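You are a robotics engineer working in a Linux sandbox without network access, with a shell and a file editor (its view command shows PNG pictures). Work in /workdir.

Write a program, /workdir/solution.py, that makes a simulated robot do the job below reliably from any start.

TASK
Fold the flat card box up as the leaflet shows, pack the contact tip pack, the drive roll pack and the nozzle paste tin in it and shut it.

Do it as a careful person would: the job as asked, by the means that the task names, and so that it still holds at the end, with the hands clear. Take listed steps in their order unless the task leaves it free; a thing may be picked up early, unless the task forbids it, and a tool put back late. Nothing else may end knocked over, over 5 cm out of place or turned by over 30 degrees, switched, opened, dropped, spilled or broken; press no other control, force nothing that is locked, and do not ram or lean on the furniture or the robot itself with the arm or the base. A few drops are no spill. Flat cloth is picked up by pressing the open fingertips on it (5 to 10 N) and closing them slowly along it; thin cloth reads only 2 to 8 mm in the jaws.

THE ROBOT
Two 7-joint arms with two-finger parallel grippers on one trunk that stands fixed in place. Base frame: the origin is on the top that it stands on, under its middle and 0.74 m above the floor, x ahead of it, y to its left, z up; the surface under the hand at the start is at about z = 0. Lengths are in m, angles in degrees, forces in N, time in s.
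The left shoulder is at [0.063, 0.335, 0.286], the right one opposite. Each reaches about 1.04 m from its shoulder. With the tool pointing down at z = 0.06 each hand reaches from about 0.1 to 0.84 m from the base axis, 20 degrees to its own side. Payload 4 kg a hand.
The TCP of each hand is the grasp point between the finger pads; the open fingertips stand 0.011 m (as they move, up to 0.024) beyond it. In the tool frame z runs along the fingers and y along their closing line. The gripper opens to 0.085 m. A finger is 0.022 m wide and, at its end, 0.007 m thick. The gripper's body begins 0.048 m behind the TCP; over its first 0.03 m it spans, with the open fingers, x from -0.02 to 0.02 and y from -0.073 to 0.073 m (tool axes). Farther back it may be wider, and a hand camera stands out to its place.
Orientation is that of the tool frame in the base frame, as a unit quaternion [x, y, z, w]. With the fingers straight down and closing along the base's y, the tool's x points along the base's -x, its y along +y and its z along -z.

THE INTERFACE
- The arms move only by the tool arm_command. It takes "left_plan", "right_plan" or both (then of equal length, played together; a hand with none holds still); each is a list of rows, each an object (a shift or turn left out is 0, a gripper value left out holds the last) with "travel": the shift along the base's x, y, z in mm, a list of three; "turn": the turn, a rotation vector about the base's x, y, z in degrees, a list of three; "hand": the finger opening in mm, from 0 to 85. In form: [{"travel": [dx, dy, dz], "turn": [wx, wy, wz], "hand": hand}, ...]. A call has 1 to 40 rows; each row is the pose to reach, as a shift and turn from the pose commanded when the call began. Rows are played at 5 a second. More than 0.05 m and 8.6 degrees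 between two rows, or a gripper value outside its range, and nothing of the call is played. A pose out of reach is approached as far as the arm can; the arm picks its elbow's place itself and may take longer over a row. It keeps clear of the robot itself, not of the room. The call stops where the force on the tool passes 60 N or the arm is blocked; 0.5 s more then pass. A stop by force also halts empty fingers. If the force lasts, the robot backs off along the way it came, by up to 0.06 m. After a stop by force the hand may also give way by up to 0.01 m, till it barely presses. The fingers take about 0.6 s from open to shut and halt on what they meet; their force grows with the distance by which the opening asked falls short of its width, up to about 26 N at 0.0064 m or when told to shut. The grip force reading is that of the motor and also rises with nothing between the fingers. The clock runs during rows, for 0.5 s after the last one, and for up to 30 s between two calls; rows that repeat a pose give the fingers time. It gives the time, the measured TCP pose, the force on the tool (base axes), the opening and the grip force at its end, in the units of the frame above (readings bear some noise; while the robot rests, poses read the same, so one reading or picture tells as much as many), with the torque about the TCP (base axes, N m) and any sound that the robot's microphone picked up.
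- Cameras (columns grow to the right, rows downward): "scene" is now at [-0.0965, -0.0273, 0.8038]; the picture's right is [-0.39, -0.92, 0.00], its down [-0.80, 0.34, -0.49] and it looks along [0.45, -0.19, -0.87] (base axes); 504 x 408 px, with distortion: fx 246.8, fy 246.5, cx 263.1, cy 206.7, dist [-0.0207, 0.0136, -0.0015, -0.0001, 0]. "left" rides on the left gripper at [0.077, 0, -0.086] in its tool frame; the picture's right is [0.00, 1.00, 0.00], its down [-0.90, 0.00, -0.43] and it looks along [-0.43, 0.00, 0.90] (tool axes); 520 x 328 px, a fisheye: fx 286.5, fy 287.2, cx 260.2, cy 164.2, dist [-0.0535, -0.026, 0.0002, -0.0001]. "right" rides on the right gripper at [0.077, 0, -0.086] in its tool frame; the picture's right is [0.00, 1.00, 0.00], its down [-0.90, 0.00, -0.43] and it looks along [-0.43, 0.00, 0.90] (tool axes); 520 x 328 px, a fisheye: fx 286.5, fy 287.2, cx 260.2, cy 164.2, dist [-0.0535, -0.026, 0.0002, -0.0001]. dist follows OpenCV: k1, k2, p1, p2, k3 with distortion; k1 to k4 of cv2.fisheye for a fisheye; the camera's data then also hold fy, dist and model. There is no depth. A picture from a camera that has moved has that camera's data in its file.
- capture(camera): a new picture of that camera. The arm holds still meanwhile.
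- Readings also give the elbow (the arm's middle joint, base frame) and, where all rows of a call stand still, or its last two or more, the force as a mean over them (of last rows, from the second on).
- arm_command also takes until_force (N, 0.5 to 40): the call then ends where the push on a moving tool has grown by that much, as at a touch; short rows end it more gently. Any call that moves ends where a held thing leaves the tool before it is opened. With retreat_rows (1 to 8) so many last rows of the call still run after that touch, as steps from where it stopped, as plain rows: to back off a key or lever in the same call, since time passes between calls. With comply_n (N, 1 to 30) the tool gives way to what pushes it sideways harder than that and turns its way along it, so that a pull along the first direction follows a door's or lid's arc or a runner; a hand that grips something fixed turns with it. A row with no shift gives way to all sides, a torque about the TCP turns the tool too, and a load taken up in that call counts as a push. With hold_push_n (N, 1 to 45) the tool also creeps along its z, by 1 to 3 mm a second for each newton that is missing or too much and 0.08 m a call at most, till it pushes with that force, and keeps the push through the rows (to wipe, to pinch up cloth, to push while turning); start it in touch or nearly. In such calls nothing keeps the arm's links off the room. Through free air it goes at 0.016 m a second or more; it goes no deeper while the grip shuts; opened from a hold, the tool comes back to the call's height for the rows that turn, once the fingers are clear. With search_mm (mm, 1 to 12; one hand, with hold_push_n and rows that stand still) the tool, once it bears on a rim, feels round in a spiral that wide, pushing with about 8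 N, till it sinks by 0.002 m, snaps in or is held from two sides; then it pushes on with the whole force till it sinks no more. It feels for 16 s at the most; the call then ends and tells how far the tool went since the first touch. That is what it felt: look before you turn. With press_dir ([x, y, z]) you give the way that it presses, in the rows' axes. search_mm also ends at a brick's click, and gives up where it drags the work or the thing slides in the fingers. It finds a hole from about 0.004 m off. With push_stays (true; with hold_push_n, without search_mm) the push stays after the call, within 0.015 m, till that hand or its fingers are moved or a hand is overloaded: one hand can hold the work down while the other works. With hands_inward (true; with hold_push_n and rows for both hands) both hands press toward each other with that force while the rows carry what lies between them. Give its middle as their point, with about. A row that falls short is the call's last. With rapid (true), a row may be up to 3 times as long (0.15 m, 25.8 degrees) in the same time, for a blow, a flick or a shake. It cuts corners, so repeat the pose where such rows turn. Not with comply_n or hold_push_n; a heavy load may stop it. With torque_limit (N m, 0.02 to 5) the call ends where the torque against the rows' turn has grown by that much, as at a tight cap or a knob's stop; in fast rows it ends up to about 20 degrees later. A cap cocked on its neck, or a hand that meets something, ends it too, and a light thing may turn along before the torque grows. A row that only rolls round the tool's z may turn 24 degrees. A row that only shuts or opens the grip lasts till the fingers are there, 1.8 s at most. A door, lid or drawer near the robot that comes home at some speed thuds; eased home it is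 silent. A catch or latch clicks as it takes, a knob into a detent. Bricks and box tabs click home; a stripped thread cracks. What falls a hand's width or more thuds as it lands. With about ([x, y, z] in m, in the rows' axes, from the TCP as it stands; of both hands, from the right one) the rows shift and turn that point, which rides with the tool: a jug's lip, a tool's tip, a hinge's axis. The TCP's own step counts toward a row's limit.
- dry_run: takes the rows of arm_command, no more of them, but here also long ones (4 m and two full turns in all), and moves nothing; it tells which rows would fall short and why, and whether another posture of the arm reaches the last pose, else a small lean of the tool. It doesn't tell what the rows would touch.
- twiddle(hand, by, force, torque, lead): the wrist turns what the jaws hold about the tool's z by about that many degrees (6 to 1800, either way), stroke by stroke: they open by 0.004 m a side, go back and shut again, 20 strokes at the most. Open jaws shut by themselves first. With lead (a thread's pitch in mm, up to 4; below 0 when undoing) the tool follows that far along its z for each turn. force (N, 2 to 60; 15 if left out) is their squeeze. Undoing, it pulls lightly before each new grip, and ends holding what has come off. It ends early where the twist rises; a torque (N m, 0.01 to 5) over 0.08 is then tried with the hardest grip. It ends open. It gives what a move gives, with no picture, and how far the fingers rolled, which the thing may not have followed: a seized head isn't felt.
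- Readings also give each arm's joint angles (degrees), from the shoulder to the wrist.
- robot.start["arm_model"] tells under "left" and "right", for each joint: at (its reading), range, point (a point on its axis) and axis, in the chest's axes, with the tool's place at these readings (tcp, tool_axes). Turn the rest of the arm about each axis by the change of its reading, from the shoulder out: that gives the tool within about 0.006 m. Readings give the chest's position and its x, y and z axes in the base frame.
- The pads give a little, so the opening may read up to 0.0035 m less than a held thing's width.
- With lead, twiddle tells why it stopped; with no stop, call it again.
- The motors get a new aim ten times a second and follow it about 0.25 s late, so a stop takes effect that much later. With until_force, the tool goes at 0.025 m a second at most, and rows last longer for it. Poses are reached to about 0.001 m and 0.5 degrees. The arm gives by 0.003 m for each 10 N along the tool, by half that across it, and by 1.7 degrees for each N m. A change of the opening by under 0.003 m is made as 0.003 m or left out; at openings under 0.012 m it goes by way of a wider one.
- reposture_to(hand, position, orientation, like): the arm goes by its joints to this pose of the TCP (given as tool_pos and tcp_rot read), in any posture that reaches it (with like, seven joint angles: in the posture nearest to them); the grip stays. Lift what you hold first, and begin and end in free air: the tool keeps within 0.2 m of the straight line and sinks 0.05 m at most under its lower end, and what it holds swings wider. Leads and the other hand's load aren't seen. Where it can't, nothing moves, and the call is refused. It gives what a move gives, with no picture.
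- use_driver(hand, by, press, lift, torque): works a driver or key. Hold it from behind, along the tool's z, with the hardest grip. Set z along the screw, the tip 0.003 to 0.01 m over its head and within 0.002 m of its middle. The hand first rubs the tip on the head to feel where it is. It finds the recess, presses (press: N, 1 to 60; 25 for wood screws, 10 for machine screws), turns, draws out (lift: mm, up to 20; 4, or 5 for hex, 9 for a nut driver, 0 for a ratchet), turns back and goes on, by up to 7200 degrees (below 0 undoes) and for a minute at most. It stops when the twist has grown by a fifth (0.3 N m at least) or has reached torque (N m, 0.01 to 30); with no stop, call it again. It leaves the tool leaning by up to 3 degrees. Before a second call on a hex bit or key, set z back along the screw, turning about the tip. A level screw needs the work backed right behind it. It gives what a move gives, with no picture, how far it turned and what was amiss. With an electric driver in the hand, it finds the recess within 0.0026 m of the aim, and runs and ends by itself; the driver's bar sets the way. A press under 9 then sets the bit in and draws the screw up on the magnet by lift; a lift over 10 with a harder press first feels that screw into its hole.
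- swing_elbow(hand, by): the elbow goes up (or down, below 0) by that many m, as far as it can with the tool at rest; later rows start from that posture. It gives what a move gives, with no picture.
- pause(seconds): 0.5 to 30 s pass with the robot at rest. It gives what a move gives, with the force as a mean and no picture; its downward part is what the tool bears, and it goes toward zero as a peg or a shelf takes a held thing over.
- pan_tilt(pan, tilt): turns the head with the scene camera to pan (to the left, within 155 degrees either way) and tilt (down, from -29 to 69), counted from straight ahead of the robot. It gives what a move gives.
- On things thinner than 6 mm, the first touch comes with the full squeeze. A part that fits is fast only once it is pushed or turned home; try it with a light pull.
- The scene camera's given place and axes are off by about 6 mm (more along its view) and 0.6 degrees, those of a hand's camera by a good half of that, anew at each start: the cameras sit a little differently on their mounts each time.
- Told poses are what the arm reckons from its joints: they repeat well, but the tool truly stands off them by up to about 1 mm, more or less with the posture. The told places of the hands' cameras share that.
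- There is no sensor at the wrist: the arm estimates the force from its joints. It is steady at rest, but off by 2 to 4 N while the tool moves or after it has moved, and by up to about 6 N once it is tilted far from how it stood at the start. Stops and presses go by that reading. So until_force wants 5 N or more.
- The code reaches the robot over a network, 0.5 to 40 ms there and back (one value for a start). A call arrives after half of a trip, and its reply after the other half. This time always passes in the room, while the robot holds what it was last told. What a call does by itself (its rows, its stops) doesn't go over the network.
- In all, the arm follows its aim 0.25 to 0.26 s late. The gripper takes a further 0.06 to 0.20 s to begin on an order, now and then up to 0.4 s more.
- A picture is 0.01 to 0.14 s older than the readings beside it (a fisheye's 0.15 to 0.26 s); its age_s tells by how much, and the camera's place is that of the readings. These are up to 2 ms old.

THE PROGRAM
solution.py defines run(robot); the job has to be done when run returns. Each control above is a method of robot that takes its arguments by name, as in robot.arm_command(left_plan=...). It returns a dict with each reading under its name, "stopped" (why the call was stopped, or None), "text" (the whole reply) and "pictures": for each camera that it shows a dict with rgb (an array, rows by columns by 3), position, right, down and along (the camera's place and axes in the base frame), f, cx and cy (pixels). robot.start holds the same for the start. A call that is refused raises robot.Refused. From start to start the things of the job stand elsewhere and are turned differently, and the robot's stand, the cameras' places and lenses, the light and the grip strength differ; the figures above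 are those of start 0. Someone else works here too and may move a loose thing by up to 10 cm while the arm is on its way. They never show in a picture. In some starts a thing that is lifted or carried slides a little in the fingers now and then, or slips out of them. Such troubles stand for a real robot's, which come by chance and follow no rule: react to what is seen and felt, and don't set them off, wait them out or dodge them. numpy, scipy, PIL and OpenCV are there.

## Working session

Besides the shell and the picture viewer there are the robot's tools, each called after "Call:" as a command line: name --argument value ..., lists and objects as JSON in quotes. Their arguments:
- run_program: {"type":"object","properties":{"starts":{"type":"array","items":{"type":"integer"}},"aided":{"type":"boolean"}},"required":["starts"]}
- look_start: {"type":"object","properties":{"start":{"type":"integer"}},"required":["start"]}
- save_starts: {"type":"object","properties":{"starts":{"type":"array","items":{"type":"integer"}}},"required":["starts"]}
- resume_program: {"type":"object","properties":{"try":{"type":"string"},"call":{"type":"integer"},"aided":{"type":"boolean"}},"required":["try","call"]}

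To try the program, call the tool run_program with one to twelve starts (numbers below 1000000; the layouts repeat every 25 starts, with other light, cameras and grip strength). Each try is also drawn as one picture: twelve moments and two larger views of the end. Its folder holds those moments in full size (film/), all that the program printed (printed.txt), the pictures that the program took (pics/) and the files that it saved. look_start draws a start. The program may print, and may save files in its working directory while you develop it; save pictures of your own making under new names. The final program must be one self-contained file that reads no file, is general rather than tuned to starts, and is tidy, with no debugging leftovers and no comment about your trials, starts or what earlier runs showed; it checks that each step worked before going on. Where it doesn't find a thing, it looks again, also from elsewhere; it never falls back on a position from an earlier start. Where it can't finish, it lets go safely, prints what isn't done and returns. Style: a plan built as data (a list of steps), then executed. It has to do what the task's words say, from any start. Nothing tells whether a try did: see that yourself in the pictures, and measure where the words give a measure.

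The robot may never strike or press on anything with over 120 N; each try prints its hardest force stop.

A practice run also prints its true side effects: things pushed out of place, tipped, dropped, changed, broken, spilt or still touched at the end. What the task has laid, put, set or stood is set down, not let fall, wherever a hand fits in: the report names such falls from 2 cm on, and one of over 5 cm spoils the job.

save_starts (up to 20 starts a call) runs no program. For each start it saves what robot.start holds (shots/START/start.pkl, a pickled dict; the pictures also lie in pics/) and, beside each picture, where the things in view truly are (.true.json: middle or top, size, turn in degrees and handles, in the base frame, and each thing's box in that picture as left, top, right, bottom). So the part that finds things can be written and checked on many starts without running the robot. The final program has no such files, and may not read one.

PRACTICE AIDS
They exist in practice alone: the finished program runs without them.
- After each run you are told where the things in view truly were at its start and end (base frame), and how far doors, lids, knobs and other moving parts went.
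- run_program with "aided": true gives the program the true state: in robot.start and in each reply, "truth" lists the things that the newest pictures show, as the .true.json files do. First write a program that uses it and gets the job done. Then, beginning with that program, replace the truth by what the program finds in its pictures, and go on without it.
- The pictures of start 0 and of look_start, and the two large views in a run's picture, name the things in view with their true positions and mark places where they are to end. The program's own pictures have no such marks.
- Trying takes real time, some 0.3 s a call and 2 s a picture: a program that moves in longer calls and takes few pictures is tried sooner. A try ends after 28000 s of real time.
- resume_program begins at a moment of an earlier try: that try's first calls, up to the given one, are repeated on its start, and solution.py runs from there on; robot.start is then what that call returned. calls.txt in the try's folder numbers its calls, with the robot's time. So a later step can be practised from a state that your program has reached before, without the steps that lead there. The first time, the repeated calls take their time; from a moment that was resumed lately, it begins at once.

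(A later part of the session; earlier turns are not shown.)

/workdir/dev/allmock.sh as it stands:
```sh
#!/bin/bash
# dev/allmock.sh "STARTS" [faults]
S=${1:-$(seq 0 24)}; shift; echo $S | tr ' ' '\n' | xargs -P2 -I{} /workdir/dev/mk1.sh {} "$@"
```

```bash
cd /workdir && export OMP_NUM_THREADS=1 OPENBLAS_NUM_THREADS=1; cat dev/mk1.sh; head -12 dev/mock.py | cut -c1-200; (timeout 560 dev/allmock.sh "0 2 6 7 10 12 19 21" 2>&1 | cut -c1-220)
```

```text
#!/bin/bash
# mock one start with faults, short report: dev/mk1.sh START [faults]
cd /workdir; export OMP_NUM_THREADS=1 OPENBLAS_NUM_THREADS=1; f=/tmp/mock/$1.txt; timeout 500 python3 dev/mock.py "$@" > $f 2>&1
echo "$*: done $(grep -c ^Done $f) slides $(grep -c ^slide $f) drag $(grep -c DRAG $f) reach $(grep -c REACH $f) inspect $(grep -c inspect $f) faults $(grep -c FAULT $f) bad $(grep -c BAD $f) setbacks $(grep -c Setback $f) | $(grep -m1 'Not done' $f | cut -c10-) | $(grep -m1 Traceback $f) $(tail -1 $f | cut -c1-90)"
"""Kinematic stand-in for the robot with a crude renderer. usage: mock.py START [fault ...]"""
import sys, os, pickle, json, numpy as np, time, cv2, types
from scipy.spatial.transform import Rotation as Rot
M=types.ModuleType('sol'); sys.modules['sol']=M; G=M.__dict__; exec(compile(open(os.environ.get('SOL','/workdir/solution.py')).read(),'solution.py','exec'),G)
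N=int(sys.argv[1]); FAULTS=dict((f.split('=')[0],f.split('=')[1]) for f in sys.argv[2:]); os.makedirs('/tmp/mock',exist_ok=True)
G['MOCK']='/tmp/mock/states_'+sys.argv[1]; open(G['MOCK']+'.pkl','wb')
globals().update({k:v for k,v in G.items() if not k.startswith('__') and k not in('print','run')})
def wrap(a): return (a+180)%360-180
BL=eval(open('/workdir/dev/leaflets.txt').read()); rng=np.random.default_rng(N+int(FAULTS.get('seed',0)))
W=Scene(); HELD={}; FLAGS=set()
for f in ('scene','left','right'):
  for t in json.load(open(f'/workdir/shots/{N}/pics/000_{f}.true.json'))['things']:
2: done 16 slides 0 drag 0 reach 0 inspect 0 faults 0 bad 0 setbacks 0 |  |  mock ok 639 calls 816 s; cpu 40 inside 3
0: done 19 slides 0 drag 0 reach 0 inspect 0 faults 0 bad 0 setbacks 1 |  |  mock ok 748 calls 896 s; cpu 43 inside 3
7: done 16 slides 0 drag 0 reach 0 inspect 0 faults 0 bad 0 setbacks 1 |  |  mock ok 569 calls 678 s; cpu 34 inside 3
6: done 16 slides 0 drag 0 reach 0 inspect 0 faults 0 bad 0 setbacks 1 |  |  mock ok 611 calls 760 s; cpu 39 inside 3
10: done 16 slides 0 drag 0 reach 0 inspect 0 faults 0 bad 0 setbacks 0 |  |  mock ok 569 calls 692 s; cpu 41 inside 3
12: done 16 slides 0 drag 0 reach 1 inspect 0 faults 0 bad 0 setbacks 0 |  |  mock ok 645 calls 793 s; cpu 46 inside 3
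19: done 16 slides 0 drag 0 reach 0 inspect 0 faults 0 bad 0 setbacks 0 |  |  mock ok 652 calls 823 s; cpu 44 inside 3
21: done 16 slides 0 drag 0 reach 0 inspect 0 faults 0 bad 0 setbacks 0 |  |  mock ok 600 calls 737 s; cpu 43 inside 3
```

```bash
cd /workdir && export OMP_NUM_THREADS=1 OPENBLAS_NUM_THREADS=1 && cat src/[a-i]*.py dev/debug.py > /tmp/dev_build.py && export SOL=/tmp/dev_build.py && (timeout 575 dev/allmock.sh "$(seq 0 24)" 2>&1 | cut -c1-150)
```

```text
0: done 19 slides 11 drag 1 reach 0 inspect 2 faults 0 bad 0 setbacks 1 |  |  mock ok 767 calls 923 s; cpu 47 inside 3
1: done 16 slides 10 drag 1 reach 0 inspect 0 faults 0 bad 0 setbacks 0 |  |  mock ok 703 calls 889 s; cpu 48 inside 3
2: done 16 slides 10 drag 0 reach 0 inspect 0 faults 0 bad 0 setbacks 0 |  |  mock ok 692 calls 842 s; cpu 43 inside 3
3: done 16 slides 13 drag 0 reach 0 inspect 2 faults 0 bad 0 setbacks 1 |  |  mock ok 748 calls 907 s; cpu 47 inside 3
4: done 16 slides 6 drag 0 reach 0 inspect 1 faults 0 bad 0 setbacks 0 |  |  mock ok 614 calls 767 s; cpu 41 inside 3
5: done 16 slides 5 drag 0 reach 0 inspect 1 faults 0 bad 0 setbacks 0 |  |  mock ok 606 calls 770 s; cpu 40 inside 3
7: done 16 slides 3 drag 0 reach 0 inspect 0 faults 0 bad 0 setbacks 1 |  |  mock ok 569 calls 678 s; cpu 36 inside 3
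6: done 16 slides 8 drag 0 reach 0 inspect 0 faults 0 bad 0 setbacks 1 |  |  mock ok 679 calls 844 s; cpu 42 inside 3
8: done 16 slides 4 drag 0 reach 0 inspect 3 faults 0 bad 0 setbacks 0 |  |  mock ok 609 calls 758 s; cpu 38 inside 3
9: done 16 slides 7 drag 1 reach 0 inspect 2 faults 0 bad 0 setbacks 0 |  |  mock ok 662 calls 821 s; cpu 39 inside 3
10: done 16 slides 3 drag 0 reach 0 inspect 1 faults 0 bad 0 setbacks 0 |  |  mock ok 568 calls 695 s; cpu 38 inside 3
11: done 16 slides 6 drag 0 reach 0 inspect 1 faults 0 bad 0 setbacks 0 |  |  mock ok 636 calls 790 s; cpu 40 inside 3
12: done 16 slides 5 drag 0 reach 0 inspect 0 faults 0 bad 0 setbacks 0 |  |  mock ok 609 calls 711 s; cpu 41 inside 3
13: done 17 slides 6 drag 0 reach 1 inspect 0 faults 0 bad 0 setbacks 0 |  |  mock ok 664 calls 816 s; cpu 42 inside 3
14: done 16 slides 4 drag 0 reach 0 inspect 2 faults 0 bad 0 setbacks 0 |  |  mock ok 606 calls 760 s; cpu 37 inside 3
15: done 16 slides 5 drag 0 reach 0 inspect 0 faults 0 bad 0 setbacks 0 |  |  mock ok 594 calls 713 s; cpu 35 inside 3
16: done 16 slides 8 drag 0 reach 2 inspect 0 faults 0 bad 0 setbacks 1 |  |  mock ok 671 calls 843 s; cpu 44 inside 3
17: done 16 slides 10 drag 1 reach 0 inspect 3 faults 0 bad 0 setbacks 0 |  |  mock ok 710 calls 863 s; cpu 45 inside 3
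18: done 16 slides 9 drag 0 reach 0 inspect 1 faults 0 bad 0 setbacks 0 |  |  mock ok 681 calls 831 s; cpu 43 inside 3
19: done 16 slides 5 drag 0 reach 0 inspect 3 faults 0 bad 0 setbacks 0 |  |  mock ok 631 calls 797 s; cpu 40 inside 3
21: done 16 slides 4 drag 1 reach 0 inspect 0 faults 0 bad 0 setbacks 0 |  |  mock ok 584 calls 716 s; cpu 35 inside 3
20: done 16 slides 10 drag 1 reach 0 inspect 2 faults 0 bad 0 setbacks 0 |  |  mock ok 708 calls 862 s; cpu 44 inside 3
22: done 16 slides 10 drag 0 reach 0 inspect 1 faults 0 bad 0 setbacks 2 |  |  mock ok 689 calls 845 s; cpu 41 inside 3
23: done 19 slides 6 drag 0 reach 1 inspect 1 faults 0 bad 0 setbacks 0 |  |  mock ok 709 calls 901 s; cpu 42 inside 3
24: done 16 slides 8 drag 0 reach 9 inspect 0 faults 0 bad 0 setbacks 0 |  |  mock ok 651 calls 789 s; cpu 38 inside 3
```

```bash
cd /workdir && export OMP_NUM_THREADS=1 OPENBLAS_NUM_THREADS=1 && python3 dev/final.py && cp solution.py final_v4.py && diff final_v3.py final_v4.py
```

```text
never used: ['run', '_']
undefined: set()
  unused in job {'scene'}
  unused in act {'choice'}
  unused in act {'choice'}
  unused in crowding {'scene'}
2426 lines; over 140: []
suspicious: []
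323,324c323,324
< LEAFLET_PLANES = np.array([(1, 0, 0, 210), (-1, 0, 0, 210), (0, 0, 1, 266), (0, -1, 0, 96.5), (0, 1, 0, 96.5),
<                            (0, -0.867, 0.499, 84), (0, 0.989, 0.151, 97)])
---
> LEAFLET_PLANES = np.array([(1, 0, 0, 210), (-1, 0, 0, 210), (0, 0, 1, 266), (0, -1, 0, 99.5), (0, 1, 0, 96.5),
>                            (0, -0.867, 0.499, 87), (0, 0.989, 0.151, 97)])
1052c1052
<     """Fits the leaning board to the cream pixels, with bare table before it and beside it."""
---
>     """Fits the leaning board to the cream pixels, with none before it, above it or beside its front corners."""
1057,1059c1057,1061
<     across = np.linspace(-204, 204, 9)
<     inside = np.vstack([leaflet_points(across, (0.02, 0.25, 0.5, 0.75, 0.98)), patch(across[[0, -1]], vec(0, 85))])
<     outside = np.vstack([leaflet_points((-217, 217), np.linspace(0, 1, 7)), patch(across, vec(-104))])
---
>     across = np.r_[-205, -195, np.linspace(-180, 180, 7), 195, 205]
>     inside = np.vstack([leaflet_points(across, (0.015, 0.05, 0.12, 0.3, 0.5, 0.7, 0.88, 0.95, 0.985)),
>                         patch(across[[0, 1, -2, -1]], vec(-40, 20, 70, 88))])
>     outside = np.vstack([patch(across, vec(-103, -115)), leaflet_points(across, (1.02, 1.06)),
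>                          leaflet_points((-228, -216, 216, 228), (0, 0.03))])
1383c1385
<         self.scene.leaflet = find_leaflet(self.panorama, self.scene.leaflet, (24, 24), 5)
---
>         self.scene.leaflet = find_leaflet(self.panorama, self.scene.leaflet, (100, 100), 15)
```

Call:
run_program --starts '[64006,65019,66000,67002,68007,69012,70014,71010,72021,73011,74022,75004]'

```text
start 64006: the program ran to its end; ended at 1139 s after 711 calls; force stops 0; side effects: none; picture: runs/102_start64006/film.png
truly, at the start (base frame, m): flat card box middle [0.294, -0.431, 0.002], turned 17.0 degrees; contact tip pack middle [0.444, -0.634, 0.009], turned -123.0 degrees; flat card box inside top [0.294, -0.43, 0.003], turned 17.0 degrees; drive roll pack middle [0.516, -0.5, 0.009], turned -87.0 degrees; nozzle paste tin middle [0.558, -0.682, 0.01], turned -128.0 degrees; leaflet middle [0.455, -0.09, 0.133], turned -63.0 degrees; flat card box inner wall middle [0.342, -0.587, 0.002], turned to -0.0 degrees (shut 90.0, open 0.0); flat card box right front ear middle [0.432, -0.496, 0.002], turned to -0.0 degrees (shut 90.0, open 0.0); flat card box wall top middle [0.333, -0.559, 0.002], turned to -0.0 degrees (shut 90.0, open 0.0); flat card box front wall middle [0.325, -0.53, 0.002], turned to -0.0 degrees (shut 90.0, open 0.0); flat card box right side middle [0.402, -0.398, 0.002], turned to -0.0 degrees (shut 90.0, open 0.0); flat card box left front ear middle [0.216, -0.563, 0.002], turned to -0.0 degrees (shut 90.0, open 0.0); flat card box left side middle [0.186, -0.465, 0.002], turned to -0.0 degrees (shut 90.0, open 0.0); flat card box right back ear middle [0.372, -0.3, 0.002], turned to 0.0 degrees (shut 90.0, open 0.0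); flat card box right lid wing middle [0.332, -0.206, 0.002], turned to 0.0 degrees (shut 90.0, open 0.0); flat card box back wall middle [0.264, -0.333, 0.002], turned to -0.0 degrees (shut 90.0, open 0.0)
truly, at the end (base frame, m): flat card box middle [0.195, -0.127, 0.002], turned -164.0 degrees; flat card box lid middle [0.197, -0.133, 0.054], turned to 92.6 degrees (shut 90.0, open 0.0); flat card box back wall middle [0.217, -0.201, 0.028], turned to 87.7 degrees (shut 90.0, open 0.0); flat card box wall top middle [0.174, -0.056, 0.055], turned to 81.9 degrees (shut 90.0, open 0.0); leaflet middle [0.455, -0.09, 0.133], turned -63.0 degrees; flat card box left side middle [0.278, -0.102, 0.028], turned to 89.9 degrees (shut 90.0, open 0.0); flat card box front wall middle [0.173, -0.053, 0.028], turned to 89.5 degrees (shut 90.0, open 0.0); flat card box inner wall middle [0.175, -0.06, 0.029], turned to 97.2 degrees (shut 90.0, open 0.0); flat card box lid flap middle [0.177, -0.064, 0.032], turned to 87.2 degrees (shut 90.0, open 0.0); flat card box right lid wing middle [0.118, -0.153, 0.034], turned to 92.9 degrees (shut 90.0, open 0.0); flat card box right side middle [0.112, -0.151, 0.028], turned to 89.9 degrees (shut 90.0, open 0.0)
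truly, parts that move: flat card box inner wall turns from 90 (shut) to 0 (open) degrees: -0 at the start, -0 to 108.9 on the way, 97.2 at the end; flat card box right front ear turns from 90 (shut) to 0 (open) degrees: -0 at the start, -71.9 to 172.1 on the way, 89.6 at the end; flat card box wall top turns from 90 (shut) to 0 (open) degrees: -0 at the start, -0 to 98.1 on the way, 81.9 at the end; flat card box front wall turns from 90 (shut) to 0 (open) degrees: -0 at the start, -0.1 to 90.5 on the way, 89.5 at the end; flat card box right side turns from 90 (shut) to 0 (open) degrees: -0 at the start, -0 to 159 on the way, 89.9 at the end; flat card box left front ear turns from 90 (shut) to 0 (open) degrees: -0 at the start, -72.3 to 172.1 on the way, 89.6 at the end; flat card box left side turns from 90 (shut) to 0 (open) degrees: -0 at the start, -0 to 159.1 on the way, 89.9 at the end; flat card box right back ear turns from 90 (shut) to 0 (open) degrees: 0 at the start, -71.8 to 172.1 on the way, 90.4 at the end
Done: raise the right side
Done: raise the left side
Done: fold the left back ear in
Done: fold the right back ear in
Done: fold the right front ear in
Done: fold the left front ear in
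Done: roll the front wall over the ears and lock it
Done: bend the lid's flap up as a handle
Done: fold the back wall up and lay the lid back
Done: fold the lid's left wing
Done: fold the lid's flap
Done: fold the lid's right wing
Setback: the contact tip pack is not where it was
Once more: pack the contact tip pack
Done: pack the contact tip pack
Done: pack the drive roll pack
Done: pack the nozzle paste tin
Done: shut the lid and tuck it in

start 65019: the program ran to its end; ended at 994 s after 634 calls; force stops 0; side effects: none; picture: runs/102_start65019/film.png
truly, at the start (base frame, m): flat card box middle [0.28, -0.384, 0.002], turned 74.0 degrees; contact tip pack middle [0.565, -0.532, 0.009], turned 9.0 degrees; flat card box inside top [0.278, -0.384, 0.003], turned 74.0 degrees; drive roll pack middle [0.435, -0.594, 0.009], turned 133.0 degrees; nozzle paste tin middle [0.57, -0.669, 0.01], turned -154.0 degrees; leaflet middle [0.505, -0.148, 0.133], turned -35.0 degrees; flat card box inner wall middle [0.436, -0.429, 0.002], turned to -0.0 degrees (shut 90.0, open 0.0); flat card box wall top middle [0.408, -0.421, 0.002], turned to -0.0 degrees (shut 90.0, open 0.0); flat card box left front ear middle [0.347, -0.521, 0.002], turned to -0.0 degrees (shut 90.0, open 0.0); flat card box front wall middle [0.379, -0.413, 0.002], turned to -0.0 degrees (shut 90.0, open 0.0); flat card box right front ear middle [0.409, -0.304, 0.002], turned to -0.0 degrees (shut 90.0, open 0.0); flat card box left side middle [0.248, -0.493, 0.002], turned to -0.0 degrees (shut 90.0, open 0.0); flat card box right side middle [0.311, -0.275, 0.002], turned to -0.0 degrees (shut 90.0, open 0.0); flat card box left back ear middle [0.15, -0.465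, 0.002], turned to 0.0 degrees (shut 90.0, open 0.0); flat card box back wall middle [0.18, -0.356, 0.002], turned to -0.0 degrees (shut 90.0, open 0.0); flat card box right back ear middle [0.212, -0.247, 0.002], turned to 0.0 degrees (shut 90.0, open 0.0)
truly, at the end (base frame, m): flat card box middle [0.302, -0.306, 0.002], turned -124.0 degrees; flat card box wall top middle [0.241, -0.265, 0.055], turned to 79.6 degrees (shut 90.0, open 0.0); flat card box left side middle [0.35, -0.235, 0.028], turned to 90.6 degrees (shut 90.0, open 0.0); flat card box front wall middle [0.238, -0.263, 0.028], turned to 89.6 degrees (shut 90.0, open 0.0); flat card box lid flap middle [0.248, -0.27, 0.032], turned to 87.3 degrees (shut 90.0, open 0.0); leaflet middle [0.505, -0.148, 0.133], turned -35.0 degrees; flat card box right side middle [0.253, -0.377, 0.028], turned to 90.8 degrees (shut 90.0, open 0.0); flat card box lid middle [0.307, -0.31, 0.054], turned to 92.5 degrees (shut 90.0, open 0.0); flat card box back wall middle [0.366, -0.35, 0.028], turned to 87.7 degrees (shut 90.0, open 0.0)
truly, parts that move: flat card box inner wall turns from 90 (shut) to 0 (open) degrees: -0 at the start, -0 to 109.3 on the way, 99.5 at the end; flat card box wall top turns from 90 (shut) to 0 (open) degrees: -0 at the start, -0 to 91.5 on the way, 79.6 at the end; flat card box left front ear turns from 90 (shut) to 0 (open) degrees: -0 at the start, -72.6 to 172.1 on the way, 89.6 at the end; flat card box front wall turns from 90 (shut) to 0 (open) degrees: -0 at the start, -0.2 to 91.2 on the way, 89.6 at the end; flat card box right front ear turns from 90 (shut) to 0 (open) degrees: -0 at the start, -73.9 to 172.1 on the way, 89.6 at the end; flat card box left side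 turns from 90 (shut) to 0 (open) degrees: -0 at the start, -0 to 159.2 on the way, 90.6 at the end; flat card box right side turns from 90 (shut) to 0 (open) degrees: -0 at the start, -0 to 159.5 on the way, 90.8 at the end; flat card box left back ear turns from 90 (shut) to 0 (open) degrees: 0 at the start, -72.5 to 172.1 on the way, 90.5 at the end
Done: raise the right side
Done: raise the left side
Done: fold the left front ear in
Done: fold the right back ear in
Done: fold the left back ear in
Done: fold the right front ear in
Done: roll the front wall over the ears and lock it
Done: bend the lid's flap up as a handle
Done: fold the back wall up and lay the lid back
Done: fold the lid's left wing
Done: fold the lid's flap
Done: fold the lid's right wing
Done: pack the contact tip pack
Done: pack the drive roll pack
Done: pack the nozzle paste tin
Done: shut the lid and tuck it in

start 66000: the program ran to its end; ended at 1311 s after 830 calls; force stops 0; side effects: none; picture: runs/102_start66000/film.png
truly, at the start (base frame, m): flat card box middle [0.186, -0.211, 0.002], turned 45.0 degrees; contact tip pack middle [0.438, -0.366, 0.009], turned -162.0 degrees; flat card box inside top [0.184, -0.21, 0.003], turned 45.0 degrees; drive roll pack middle [0.445, -0.519, 0.009], turned 74.0 degrees; nozzle paste tin middle [0.328, -0.471, 0.01], turned 32.0 degrees; leaflet middle [0.347, -0.036, 0.133], turned -48.0 degrees; flat card box right front ear middle [0.338, -0.205, 0.002], turned to -0.0 degrees (shut 90.0, open 0.0); flat card box right side middle [0.266, -0.132, 0.002], turned to -0.0 degrees (shut 90.0, open 0.0); flat card box inner wall middle [0.3, -0.327, 0.002], turned to -0.0 degrees (shut 90.0, open 0.0); flat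 card box wall top middle [0.279, -0.306, 0.002], turned to -0.0 degrees (shut 90.0, open 0.0); flat card box left front ear middle [0.178, -0.364, 0.002], turned to -0.0 degrees (shut 90.0, open 0.0)
truly, at the end (base frame, m): flat card box middle [0.327, -0.356, 0.002], turned -122.0 degrees; leaflet middle [0.347, -0.036, 0.133], turned -48.0 degrees; flat card box right side middle [0.281, -0.429, 0.028], turned to 91.2 degrees (shut 90.0, open 0.0); flat card box back wall middle [0.393, -0.397, 0.028], turned to 87.6 degrees (shut 90.0, open 0.0); flat card box lid middle [0.333, -0.36, 0.056], turned to 91.6 degrees (shut 90.0, open 0.0); flat card box wall top middle [0.264, -0.317, 0.055], turned to 83.0 degrees (shut 90.0, open 0.0); flat card box lid flap middle [0.271, -0.322, 0.035], turned to 88.1 degrees (shut 90.0, open 0.0); flat card box front wall middle [0.262, -0.316, 0.028], turned to 89.5 degrees (shut 90.0, open 0.0)
truly, parts that move: flat card box right front ear turns from 90 (shut) to 0 (open) degrees: -0 at the start, -69.4 to 172 on the way, 89.6 at the end; flat card box right side turns from 90 (shut) to 0 (open) degrees: -0 at the start, -0 to 158.2 on the way, 91.2 at the end; flat card box inner wall turns from 90 (shut) to 0 (open) degrees: -0 at the start, -0 to 109 on the way, 96.2 at the end; flat card box wall top turns from 90 (shut) to 0 (open) degrees: -0 at the start, -0 to 98.3 on the way, 83 at the end; flat card box left front ear turns from 90 (shut) to 0 (open) degrees: -0 at the start, -73.3 to 172 on the way, 89.6 at the end; flat card box back wall turns from 90 (shut) to 0 (open) degrees: -0 at the start, -0.3 to 90.5 on the way, 87.6 at the end; flat card box right back ear turns from 90 (shut) to 0 (open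) degrees: 0 at the start, -69.4 to 172 on the way, 90.2 at the end; flat card box left back ear turns from 90 (shut) to 0 (open) degrees: 0 at the start, -73.3 to 172 on the way, 90.4 at the end
Done: raise the right side
Done: raise the left side
Done: fold the left front ear in
Done: fold the right front ear in
Done: set the contact tip pack aside
Done: set the nozzle paste tin aside
Setback: the drive roll pack is not where it was
Once more: set the drive roll pack aside
Done: set the drive roll pack aside
Done: fold the left back ear in
Done: fold the right back ear in
Done: roll the front wall over the ears and lock it
Done: bend the lid's flap up as a handle
Done: fold the back wall up and lay the lid back
Done: fold the lid's right wing
Done: fold the lid's flap
Done: fold the lid's left wing
Done: pack the contact tip pack
Done: pack the drive roll pack
Done: pack the nozzle paste tin
Done: shut the lid and tuck it in

start 67002: the program ran to its end; ended at 1240 s after 775 calls; force stops 0; side effects: none; picture: runs/102_start67002/film.png
truly, at the start (base frame, m): flat card box middle [0.279, -0.358, 0.002], turned 55.0 degrees; contact tip pack middle [0.396, -0.56, 0.009], turned -160.0 degrees; flat card box inside top [0.277, -0.357, 0.003], turned 55.0 degrees; drive roll pack middle [0.522, -0.445, 0.009], turned 44.0 degrees; nozzle paste tin middle [0.575, -0.619, 0.01], turned 76.0 degrees; leaflet middle [0.506, -0.158, 0.133], turned -36.0 degrees; flat card box left front ear middle [0.297, -0.509, 0.002], turned to -0.0 degrees (shut 90.0, open 0.0); flat card box inner wall middle [0.411, -0.452, 0.002], turned to -0.0 degrees (shut 90.0, open 0.0); flat card box wall top middle [0.387, -0.435, 0.002], turned to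 -0.0 degrees (shut 90.0, open 0.0); flat card box front wall middle [0.363, -0.418, 0.002], turned to -0.0 degrees (shut 90.0, open 0.0); flat card box left side middle [0.213, -0.45, 0.002], turned to -0.0 degrees (shut 90.0, open 0.0); flat card box right front ear middle [0.428, -0.325, 0.002], turned to -0.0 degrees (shut 90.0, open 0.0); flat card box right side middle [0.344, -0.266, 0.002], turned to -0.0 degrees (shut 90.0, open 0.0); flat card box right back ear middle [0.261, -0.206, 0.002], turned to 0.0 degrees (shut 90.0, open 0.0)
truly, at the end (base frame, m): flat card box middle [0.334, -0.354, 0.002], turned 154.0 degrees; leaflet middle [0.506, -0.158, 0.133], turned -36.0 degrees; flat card box wall top middle [0.366, -0.288, 0.055], turned to 78.9 degrees (shut 90.0, open 0.0); flat card box front wall middle [0.368, -0.285, 0.028], turned to 89.6 degrees (shut 90.0, open 0.0); flat card box right side middle [0.256, -0.317, 0.028], turned to 89.8 degrees (shut 90.0, open 0.0); flat card box inner wall middle [0.365, -0.292, 0.03], turned to 100.2 degrees (shut 90.0, open 0.0); flat card box lid flap middle [0.363, -0.296, 0.032], turned to 87.3 degrees (shut 90.0, open 0.0); flat card box right lid wing middle [0.26, -0.323, 0.034], turned to 92.6 degrees (shut 90.0, open 0.0); flat card box back wall middle [0.3, -0.424, 0.028], turned to 87.7 degrees (shut 90.0, open 0.0)
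truly, parts that move: flat card box left front ear turns from 90 (shut) to 0 (open) degrees: -0 at the start, -71.9 to 172 on the way, 89.6 at the end; flat card box inner wall turns from 90 (shut) to 0 (open) degrees: -0 at the start, -0 to 110.5 on the way, 100.2 at the end; flat card box wall top turns from 90 (shut) to 0 (open) degrees: -0 at the start, -0 to 90.9 on the way, 78.9 at the end; flat card box front wall turns from 90 (shut) to 0 (open) degrees: -0 at the start, -0.1 to 90.8 on the way, 89.6 at the end; flat card box left side turns from 90 (shut) to 0 (open) degrees: -0 at the start, -0 to 159 on the way, 90.9 at the end; flat card box right front ear turns from 90 (shut) to 0 (open) degrees: -0 at the start, -76.4 to 172 on the way, 89.6 at the end; flat card box right side turns from 90 (shut) to 0 (open) degrees: -0 at the start, -0 to 160.4 on the way, 89.8 at the end; flat card box right back ear turns from 90 (shut) to 0 (open) degrees: 0 at the start, -76.4 to 172 on the way, 90.1 at the end
Done: raise the right side
Done: raise the left side
Done: fold the left front ear in
Done: fold the right back ear in
Done: fold the left back ear in
Done: fold the right front ear in
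Once more: roll the front wall over the ears and lock it
Once more: roll the front wall over the ears and lock it
Done: roll the front wall over the ears and lock it
Done: bend the lid's flap up as a handle
Done: fold the back wall up and lay the lid back
Done: fold the lid's flap
Done: fold the lid's left wing
Done: fold the lid's right wing
Done: pack the contact tip pack
Done: pack the drive roll pack
Done: pack the nozzle paste tin
Done: shut the lid and tuck it in

start 68007: the program ran to its end; ended at 1034 s after 648 calls; force stops 0; side effects: none; picture: runs/102_start68007/film.png
truly, at the start (base frame, m): flat card box middle [0.283, -0.417, 0.002], turned 28.0 degrees; contact tip pack middle [0.497, -0.547, 0.009], turned -136.0 degrees; flat card box inside top [0.282, -0.416, 0.003], turned 28.0 degrees; drive roll pack middle [0.608, -0.633, 0.009], turned 99.0 degrees; nozzle paste tin middle [0.424, -0.653, 0.01], turned -11.0 degrees; leaflet middle [0.538, -0.102, 0.133], turned -32.0 degrees; flat card box right front ear middle [0.431, -0.455, 0.002], turned to -0.0 degrees (shut 90.0, open 0.0); flat card box inner wall middle [0.359, -0.561, 0.002], turned to -0.0 degrees (shut 90.0, open 0.0); flat card box wall top middle [0.345, -0.535, 0.002], turned to -0.0 degrees (shut 90.0, open 0.0); flat card box front wall middle [0.331, -0.509, 0.002], turned to -0.0 degrees (shut 90.0, open 0.0); flat card box right side middle [0.382, -0.364, 0.002], turned to -0.0 degrees (shut 90.0, open 0.0); flat card box right lid wing middle [0.276, -0.189, 0.002], turned to 0.0 degrees (shut 90.0, open 0.0); flat card box right back ear middle [0.334, -0.274, 0.002], turned to 0.0 degrees (shut 90.0, open 0.0); flat card box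 left front ear middle [0.231, -0.561, 0.002], turned to -0.0 degrees (shut 90.0, open 0.0); flat card box lid flap middle [0.144, -0.158, 0.002], turned to 0.0 degrees (shut 90.0, open 0.0); flat card box left side middle [0.183, -0.471, 0.002], turned to -0.0 degrees (shut 90.0, open 0.0)
truly, at the end (base frame, m): flat card box lid middle [0.309, -0.266, 0.055], turned to 92.2 degrees (shut 90.0, open 0.0); flat card box wall top middle [0.296, -0.186, 0.055], turned to 79.9 degrees (shut 90.0, open 0.0); flat card box lid flap middle [0.297, -0.194, 0.033], turned to 87.5 degrees (shut 90.0, open 0.0); flat card box inner wall middle [0.297, -0.19, 0.03], turned to 99.2 degrees (shut 90.0, open 0.0); flat card box front wall middle [0.295, -0.183, 0.028], turned to 89.6 degrees (shut 90.0, open 0.0); flat card box right side middle [0.223, -0.273, 0.028], turned to 90.6 degrees (shut 90.0, open 0.0); flat card box back wall middle [0.321, -0.335, 0.028], turned to 87.7 degrees (shut 90.0, open 0.0); flat card box left side middle [0.393, -0.244, 0.028], turned to 90.5 degrees (shut 90.0, open 0.0); leaflet middle [0.538, -0.102, 0.133], turned -32.0 degrees
truly, parts that move: flat card box right front ear turns from 90 (shut) to 0 (open) degrees: -0 at the start, -72 to 172 on the way, 89.6 at the end; flat card box inner wall turns from 90 (shut) to 0 (open) degrees: -0 at the start, -0 to 107.9 on the way, 99.2 at the end; flat card box wall top turns from 90 (shut) to 0 (open) degrees: -0 at the start, -0 to 93 on the way, 79.9 at the end; flat card box front wall turns from 90 (shut) to 0 (open) degrees: -0 at the start, -0.1 to 91.2 on the way, 89.6 at the end; flat card box right side turns from 90 (shut) to 0 (open) degrees: -0 at the start, -0 to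 159 on the way, 90.6 at the end; flat card box right lid wing turns from 90 (shut) to 0 (open) degrees: 0 at the start, 0 to 157.6 on the way, 92.4 at the end; flat card box right back ear turns from 90 (shut) to 0 (open) degrees: 0 at the start, -72 to 172 on the way, 90.5 at the end; flat card box left front ear turns from 90 (shut) to 0 (open) degrees: -0 at the start, -73.7 to 172 on the way, 89.6 at the end
Done: raise the right side
Done: raise the left side
Done: fold the right back ear in
Done: fold the left back ear in
Done: fold the right front ear in
Done: fold the left front ear in
Done: roll the front wall over the ears and lock it
Done: bend the lid's flap up as a handle
Done: fold the back wall up and lay the lid back
Done: fold the lid's left wing
Done: fold the lid's flap
Done: fold the lid's right wing
Done: pack the contact tip pack
Done: pack the drive roll pack
Done: pack the nozzle paste tin
Done: shut the lid and tuck it in

start 69012: the program ran to its end; ended at 1035 s after 691 calls; force stops 0; side effects: none; picture: runs/102_start69012/film.png
truly, at the start (base frame, m): flat card box middle [0.281, -0.35, 0.002], turned 39.0 degrees; contact tip pack middle [0.43, -0.714, 0.009], turned -146.0 degrees; flat card box inside top [0.28, -0.348, 0.003], turned 39.0 degrees; drive roll pack middle [0.393, -0.583, 0.009], turned -179.0 degrees; nozzle paste tin middle [0.612, -0.625, 0.01], turned -98.0 degrees; leaflet middle [0.491, -0.062, 0.133], turned -47.0 degrees; flat card box inner wall middle [0.384, -0.476, 0.002], turned to -0.0 degrees (shut 90.0, open 0.0); flat card box wall top middle [0.365, -0.453, 0.002], turned to -0.0 degrees (shut 90.0, open 0.0); flat card box front wall middle [0.346, -0.43, 0.002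], turned to -0.0 degrees (shut 90.0, open 0.0); flat card box right front ear middle [0.434, -0.358, 0.002], turned to -0.0 degrees (shut 90.0, open 0.0); flat card box left front ear middle [0.258, -0.5, 0.002], turned to -0.0 degrees (shut 90.0, open 0.0); flat card box right side middle [0.369, -0.278, 0.002], turned to -0.0 degrees (shut 90.0, open 0.0); flat card box left side middle [0.193, -0.421, 0.002], turned to -0.0 degrees (shut 90.0, open 0.0); flat card box right back ear middle [0.305, -0.199, 0.002], turned to 0.0 degrees (shut 90.0, open 0.0); flat card box back wall middle [0.216, -0.269, 0.002], turned to -0.0 degrees (shut 90.0, open 0.0); flat card box right lid wing middle [0.232, -0.126, 0.002], turned to 0.0 degrees (shut 90.0, open 0.0)
truly, at the end (base frame, m): flat card box inside top [0.345, -0.35, 0.003], turned 38.0 degrees; leaflet middle [0.491, -0.062, 0.133], turned -47.0 degrees; flat card box back wall middle [0.299, -0.289, 0.028], turned to 87.8 degrees (shut 90.0, open 0.0); flat card box right lid wing middle [0.407, -0.298, 0.031], turned to 92.5 degrees (shut 90.0, open 0.0); flat card box lid middle [0.342, -0.345, 0.052], turned to 94.6 degrees (shut 90.0, open 0.0); flat card box right side middle [0.414, -0.298, 0.028], turned to 89.7 degrees (shut 90.0, open 0.0); flat card box left side middle [0.278, -0.403, 0.028], turned to 91.3 degrees (shut 90.0, open 0.0); flat card box left lid wing middle [0.278, -0.397, 0.031], turned to 91.9 degrees (shut 90.0, open 0.0)
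truly, parts that move: flat card box inner wall turns from 90 (shut) to 0 (open) degrees: -0 at the start, -0 to 109 on the way, 99 at the end; flat card box wall top turns from 90 (shut) to 0 (open) degrees: -0 at the start, -0 to 92 on the way, 80.1 at the end; flat card box front wall turns from 90 (shut) to 0 (open) degrees: -0 at the start, -0.1 to 90.5 on the way, 89.6 at the end; flat card box right front ear turns from 90 (shut) to 0 (open) degrees: -0 at the start, -76.6 to 172.1 on the way, 89.6 at the end; flat card box left front ear turns from 90 (shut) to 0 (open) degrees: -0 at the start, -73.4 to 172.1 on the way, 89.6 at the end; flat card box right side turns from 90 (shut) to 0 (open) degrees: -0 at the start, -0 to 160.4 on the way, 89.7 at the end; flat card box left side turns from 90 (shut) to 0 (open) degrees: -0 at the start, -0 to 159.4 on the way, 91.3 at the end; flat card box right back ear turns from 90 (shut) to 0 (open) degrees: 0 at the start, -76.6 to 172.1 on the way, 90.3 at the end
Done: raise the right side
Done: raise the left side
Done: fold the right front ear in
Done: fold the left front ear in
Done: fold the right back ear in
Done: fold the left back ear in
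Done: roll the front wall over the ears and lock it
Done: bend the lid's flap up as a handle
Done: fold the back wall up and lay the lid back
Done: fold the lid's left wing
Done: fold the lid's right wing
Done: fold the lid's flap
Setback: the fingers did not close on the contact tip pack
Once more: pack the contact tip pack
Done: pack the contact tip pack
Done: pack the drive roll pack
Done: pack the nozzle paste tin
Done: shut the lid and tuck it in

start 70014: the program ran to its end; ended at 941 s after 622 calls; force stops 0; side effects: none; picture: runs/102_start70014/film.png
truly, at the start (base frame, m): flat card box middle [0.301, -0.362, 0.002], turned 66.0 degrees; contact tip pack middle [0.337, -0.615, 0.009], turned 99.0 degrees; flat card box inside top [0.299, -0.362, 0.003], turned 66.0 degrees; drive roll pack middle [0.418, -0.551, 0.009], turned 99.0 degrees; nozzle paste tin middle [0.485, -0.642, 0.01], turned -180.0 degrees; flat card box inner wall middle [0.45, -0.428, 0.002], turned to -0.0 degrees (shut 90.0, open 0.0); flat card box wall top middle [0.423, -0.416, 0.002], turned to -0.0 degrees (shut 90.0, open 0.0); flat card box left front ear middle [0.349, -0.507, 0.002], turned to -0.0 degrees (shut 90.0, open 0.0); flat card box front wall middle [0.396, -0.404, 0.002], turned to -0.0 degrees (shut 90.0, open 0.0); leaflet middle [0.561, -0.154, 0.133], turned -33.0 degrees; flat card box left side middle [0.255, -0.466, 0.002], turned to -0.0 degrees (shut 90.0, open 0.0); flat card box right front ear middle [0.44, -0.3, 0.002], turned to -0.0 degrees (shut 90.0, open 0.0); flat card box right back ear middle [0.253, -0.218, 0.002], turned to 0.0 degrees (shut 90.0, open 0.0); flat card box right side middle [0.347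, -0.259, 0.002], turned to -0.0 degrees (shut 90.0, open 0.0); flat card box right lid wing middle [0.155, -0.187, 0.002], turned to 0.0 degrees (shut 90.0, open 0.0); flat card box left back ear middle [0.162, -0.425, 0.002], turned to 0.0 degrees (shut 90.0, open 0.0)
truly, at the end (base frame, m): flat card box inside top [0.352, -0.337, 0.003], turned 48.0 degrees; flat card box left side middle [0.296, -0.403, 0.028], turned to 91.1 degrees (shut 90.0, open 0.0); leaflet middle [0.561, -0.154, 0.133], turned -33.0 degrees; flat card box wall top middle [0.408, -0.387, 0.055], turned to 80.2 degrees (shut 90.0, open 0.0); flat card box front wall middle [0.411, -0.39, 0.028], turned to 89.6 degrees (shut 90.0, open 0.0); flat card box inner wall middle [0.405, -0.385, 0.03], turned to 98.9 degrees (shut 90.0, open 0.0); flat card box lid flap middle [0.402, -0.382, 0.028], turned to 86.0 degrees (shut 90.0, open 0.0); flat card box lid middle [0.348, -0.334, 0.052], turned to 93.8 degrees (shut 90.0, open 0.0)
truly, parts that move: flat card box inner wall turns from 90 (shut) to 0 (open) degrees: -0 at the start, -0 to 109.5 on the way, 98.9 at the end; flat card box wall top turns from 90 (shut) to 0 (open) degrees: -0 at the start, -0 to 96 on the way, 80.2 at the end; flat card box left front ear turns from 90 (shut) to 0 (open) degrees: -0 at the start, -72.1 to 172.1 on the way, 89.6 at the end; flat card box front wall turns from 90 (shut) to 0 (open) degrees: -0 at the start, -0.1 to 90.5 on the way, 89.6 at the end; flat card box left side turns from 90 (shut) to 0 (open) degrees: -0 at the start, -0 to 159 on the way, 91.1 at the end; flat card box right front ear turns from 90 (shut) to 0 (open) degrees: -0 at the start, -75.2 to 172.1 on the way, 89.6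 at the end; flat card box right back ear turns from 90 (shut) to 0 (open) degrees: 0 at the start, -75.2 to 172.1 on the way, 90.5 at the end; flat card box right side turns from 90 (shut) to 0 (open) degrees: -0 at the start, -0 to 160 on the way, 89.9 at the end
Done: raise the right side
Done: raise the left side
Done: fold the right back ear in
Done: fold the right front ear in
Done: fold the left front ear in
Done: fold the left back ear in
Done: roll the front wall over the ears and lock it
Done: bend the lid's flap up as a handle
Done: fold the back wall up and lay the lid back
Done: fold the lid's left wing
Done: fold the lid's flap
Done: fold the lid's right wing
Done: pack the contact tip pack
Done: pack the drive roll pack
Done: pack the nozzle paste tin
Done: shut the lid and tuck it in

start 71010: the program ran to its end; ended at 974 s after 626 calls; force stops 0; side effects: none; picture: runs/102_start71010/film.png
truly, at the start (base frame, m): flat card box middle [0.27, -0.39, 0.002], turned 70.0 degrees; contact tip pack middle [0.36, -0.639, 0.009], turned 122.0 degrees; flat card box inside top [0.269, -0.389, 0.003], turned 70.0 degrees; drive roll pack middle [0.469, -0.545, 0.009], turned -60.0 degrees; nozzle paste tin middle [0.459, -0.68, 0.01], turned -27.0 degrees; leaflet middle [0.546, -0.211, 0.133], turned -66.0 degrees; flat card box inner wall middle [0.423, -0.445, 0.002], turned to -0.0 degrees (shut 90.0, open 0.0); flat card box wall top middle [0.395, -0.435, 0.002], turned to -0.0 degrees (shut 90.0, open 0.0); flat card box left front ear middle [0.328, -0.531, 0.002], turned to -0.0 degrees (shut 90.0, open 0.0); flat card box front wall middle [0.367, -0.425, 0.002], turned to -0.0 degrees (shut 90.0, open 0.0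); flat card box right side middle [0.309, -0.283, 0.002], turned to -0.0 degrees (shut 90.0, open 0.0); flat card box left side middle [0.232, -0.496, 0.002], turned to -0.0 degrees (shut 90.0, open 0.0); flat card box right front ear middle [0.405, -0.318, 0.002], turned to -0.0 degrees (shut 90.0, open 0.0); flat card box right back ear middle [0.212, -0.249, 0.002], turned to 0.0 degrees (shut 90.0, open 0.0); flat card box right lid wing middle [0.113, -0.224, 0.002], turned to 0.0 degrees (shut 90.0, open 0.0); flat card box left back ear middle [0.135, -0.461, 0.002], turned to 0.0 degrees (shut 90.0, open 0.0)
truly, at the end (base frame, m): leaflet middle [0.546, -0.211, 0.133], turned -66.0 degrees; flat card box wall top middle [0.366, -0.358, 0.055], turned to 80.7 degrees (shut 90.0, open 0.0); flat card box front wall middle [0.368, -0.361, 0.028], turned to 89.5 degrees (shut 90.0, open 0.0); flat card box inner wall middle [0.364, -0.355, 0.029], turned to 98.4 degrees (shut 90.0, open 0.0); flat card box lid flap middle [0.362, -0.351, 0.031], turned to 86.8 degrees (shut 90.0, open 0.0); flat card box left side middle [0.254, -0.344, 0.028], turned to 90.8 degrees (shut 90.0, open 0.0); flat card box left lid wing middle [0.256, -0.338, 0.033], turned to 93.3 degrees (shut 90.0, open 0.0); flat card box right lid wing middle [0.391, -0.249, 0.033], turned to 93.7 degrees (shut 90.0, open 0.0); flat card box right side middle [0.398, -0.249, 0.028], turned to 90.0 degrees (shut 90.0, open 0.0); flat card box back wall middle [0.283, -0.232, 0.028], turned to 87.7 degrees (shut 90.0, open 0.0)
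truly, parts that move: flat card box inner wall turns from 90 (shut) to 0 (open) degrees: -0 at the start, -0 to 111.3 on the way, 98.4 at the end; flat card box wall top turns from 90 (shut) to 0 (open) degrees: -0 at the start, -0 to 98.5 on the way, 80.7 at the end; flat card box left front ear turns from 90 (shut) to 0 (open) degrees: -0 at the start, -72.8 to 172.1 on the way, 89.6 at the end; flat card box front wall turns from 90 (shut) to 0 (open) degrees: -0 at the start, -0.1 to 90.5 on the way, 89.5 at the end; flat card box right side turns from 90 (shut) to 0 (open) degrees: -0 at the start, -0 to 160.1 on the way, 90 at the end; flat card box left side turns from 90 (shut) to 0 (open) degrees: -0 at the start, -0 to 159.2 on the way, 90.8 at the end; flat card box right front ear turns from 90 (shut) to 0 (open) degrees: -0 at the start, -75.7 to 172.1 on the way, 89.6 at the end; flat card box right back ear turns from 90 (shut) to 0 (open) degrees: 0 at the start, -75.7 to 172.1 on the way, 90.1 at the end
Done: raise the right side
Done: raise the left side
Done: fold the right back ear in
Done: fold the right front ear in
Done: fold the left back ear in
Done: fold the left front ear in
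Done: roll the front wall over the ears and lock it
Done: bend the lid's flap up as a handle
Done: fold the back wall up and lay the lid back
Done: fold the lid's right wing
Done: fold the lid's left wing
Done: fold the lid's flap
Setback: the contact tip pack is not where it was
Once more: pack the contact tip pack
Done: pack the contact tip pack
Done: pack the drive roll pack
Done: pack the nozzle paste tin
Done: shut the lid and tuck it in

start 72021: the program ran to its end; ended at 1073 s after 680 calls; force stops 0; side effects: none; picture: runs/102_start72021/film.png
truly, at the start (base frame, m): flat card box middle [0.286, -0.297, 0.002], turned 32.0 degrees; contact tip pack middle [0.618, -0.59, 0.009], turned 107.0 degrees; flat card box inside top [0.285, -0.296, 0.003], turned 32.0 degrees; drive roll pack middle [0.428, -0.588, 0.009], turned 65.0 degrees; nozzle paste tin middle [0.453, -0.678, 0.01], turned -154.0 degrees; leaflet middle [0.461, -0.061, 0.133], turned -56.0 degrees; flat card box right lid wing middle [0.262, -0.07, 0.002], turned to 0.0 degrees (shut 90.0, open 0.0); flat card box right back ear middle [0.326, -0.15, 0.002], turned to 0.0 degrees (shut 90.0, open 0.0); flat card box inner wall middle [0.373, -0.434, 0.002], turned to -0.0 degrees (shut 90.0, open 0.0); flat card box wall top middle [0.357, -0.409, 0.002], turned to -0.0 degrees (shut 90.0, open 0.0); flat card box right side middle [0.381, -0.236, 0.002], turned to -0.0 degrees (shut 90.0, open 0.0); flat card box lid middle [0.177, -0.127, 0.002], turned to 0.0 degrees (shut 90.0, open 0.0); flat card box front wall middle [0.341, -0.384, 0.002], turned to -0.0 degrees (shut 90.0, open 0.0); flat card box back wall middle [0.23, -0.21, 0.002], turned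 to -0.0 degrees (shut 90.0, open 0.0); flat card box left front ear middle [0.245, -0.444, 0.002], turned to -0.0 degrees (shut 90.0, open 0.0); flat card box lid flap middle [0.127, -0.049, 0.002], turned to 0.0 degrees (shut 90.0, open 0.0)
truly, at the end (base frame, m): flat card box middle [0.34, -0.353, 0.002], turned 158.0 degrees; leaflet middle [0.461, -0.061, 0.133], turned -56.0 degrees
truly, parts that move: flat card box right lid wing turns from 90 (shut) to 0 (open) degrees: 0 at the start, 0 to 158.8 on the way, 93.4 at the end; flat card box right back ear turns from 90 (shut) to 0 (open) degrees: 0 at the start, -75.7 to 172 on the way, 90.7 at the end; flat card box inner wall turns from 90 (shut) to 0 (open) degrees: -0 at the start, -0 to 109.3 on the way, 96.5 at the end; flat card box wall top turns from 90 (shut) to 0 (open) degrees: -0 at the start, -0 to 98.5 on the way, 82.7 at the end; flat card box right side turns from 90 (shut) to 0 (open) degrees: -0 at the start, -0 to 160.2 on the way, 91.1 at the end; flat card box lid turns from 90 (shut) to 0 (open) degrees: 0 at the start, -0.3 to 92.2 on the way, 92 at the end; flat card box front wall turns from 90 (shut) to 0 (open) degrees: -0 at the start, -0 to 90.9 on the way, 89.5 at the end; flat card box back wall turns from 90 (shut) to 0 (open) degrees: -0 at the start, -0.1 to 90.5 on the way, 87.7 at the end
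Done: raise the right side
Done: raise the left side
Done: fold the right front ear in
Done: fold the right back ear in
Done: fold the left back ear in
Done: fold the left front ear in
Done: roll the front wall over the ears and lock it
Done: bend the lid's flap up as a handle
Done: fold the back wall up and lay the lid back
Done: fold the lid's right wing
Done: fold the lid's left wing
Done: fold the lid's flap
Done: pack the contact tip pack
Done: pack the drive roll pack
Done: pack the nozzle paste tin
Done: shut the lid and tuck it in

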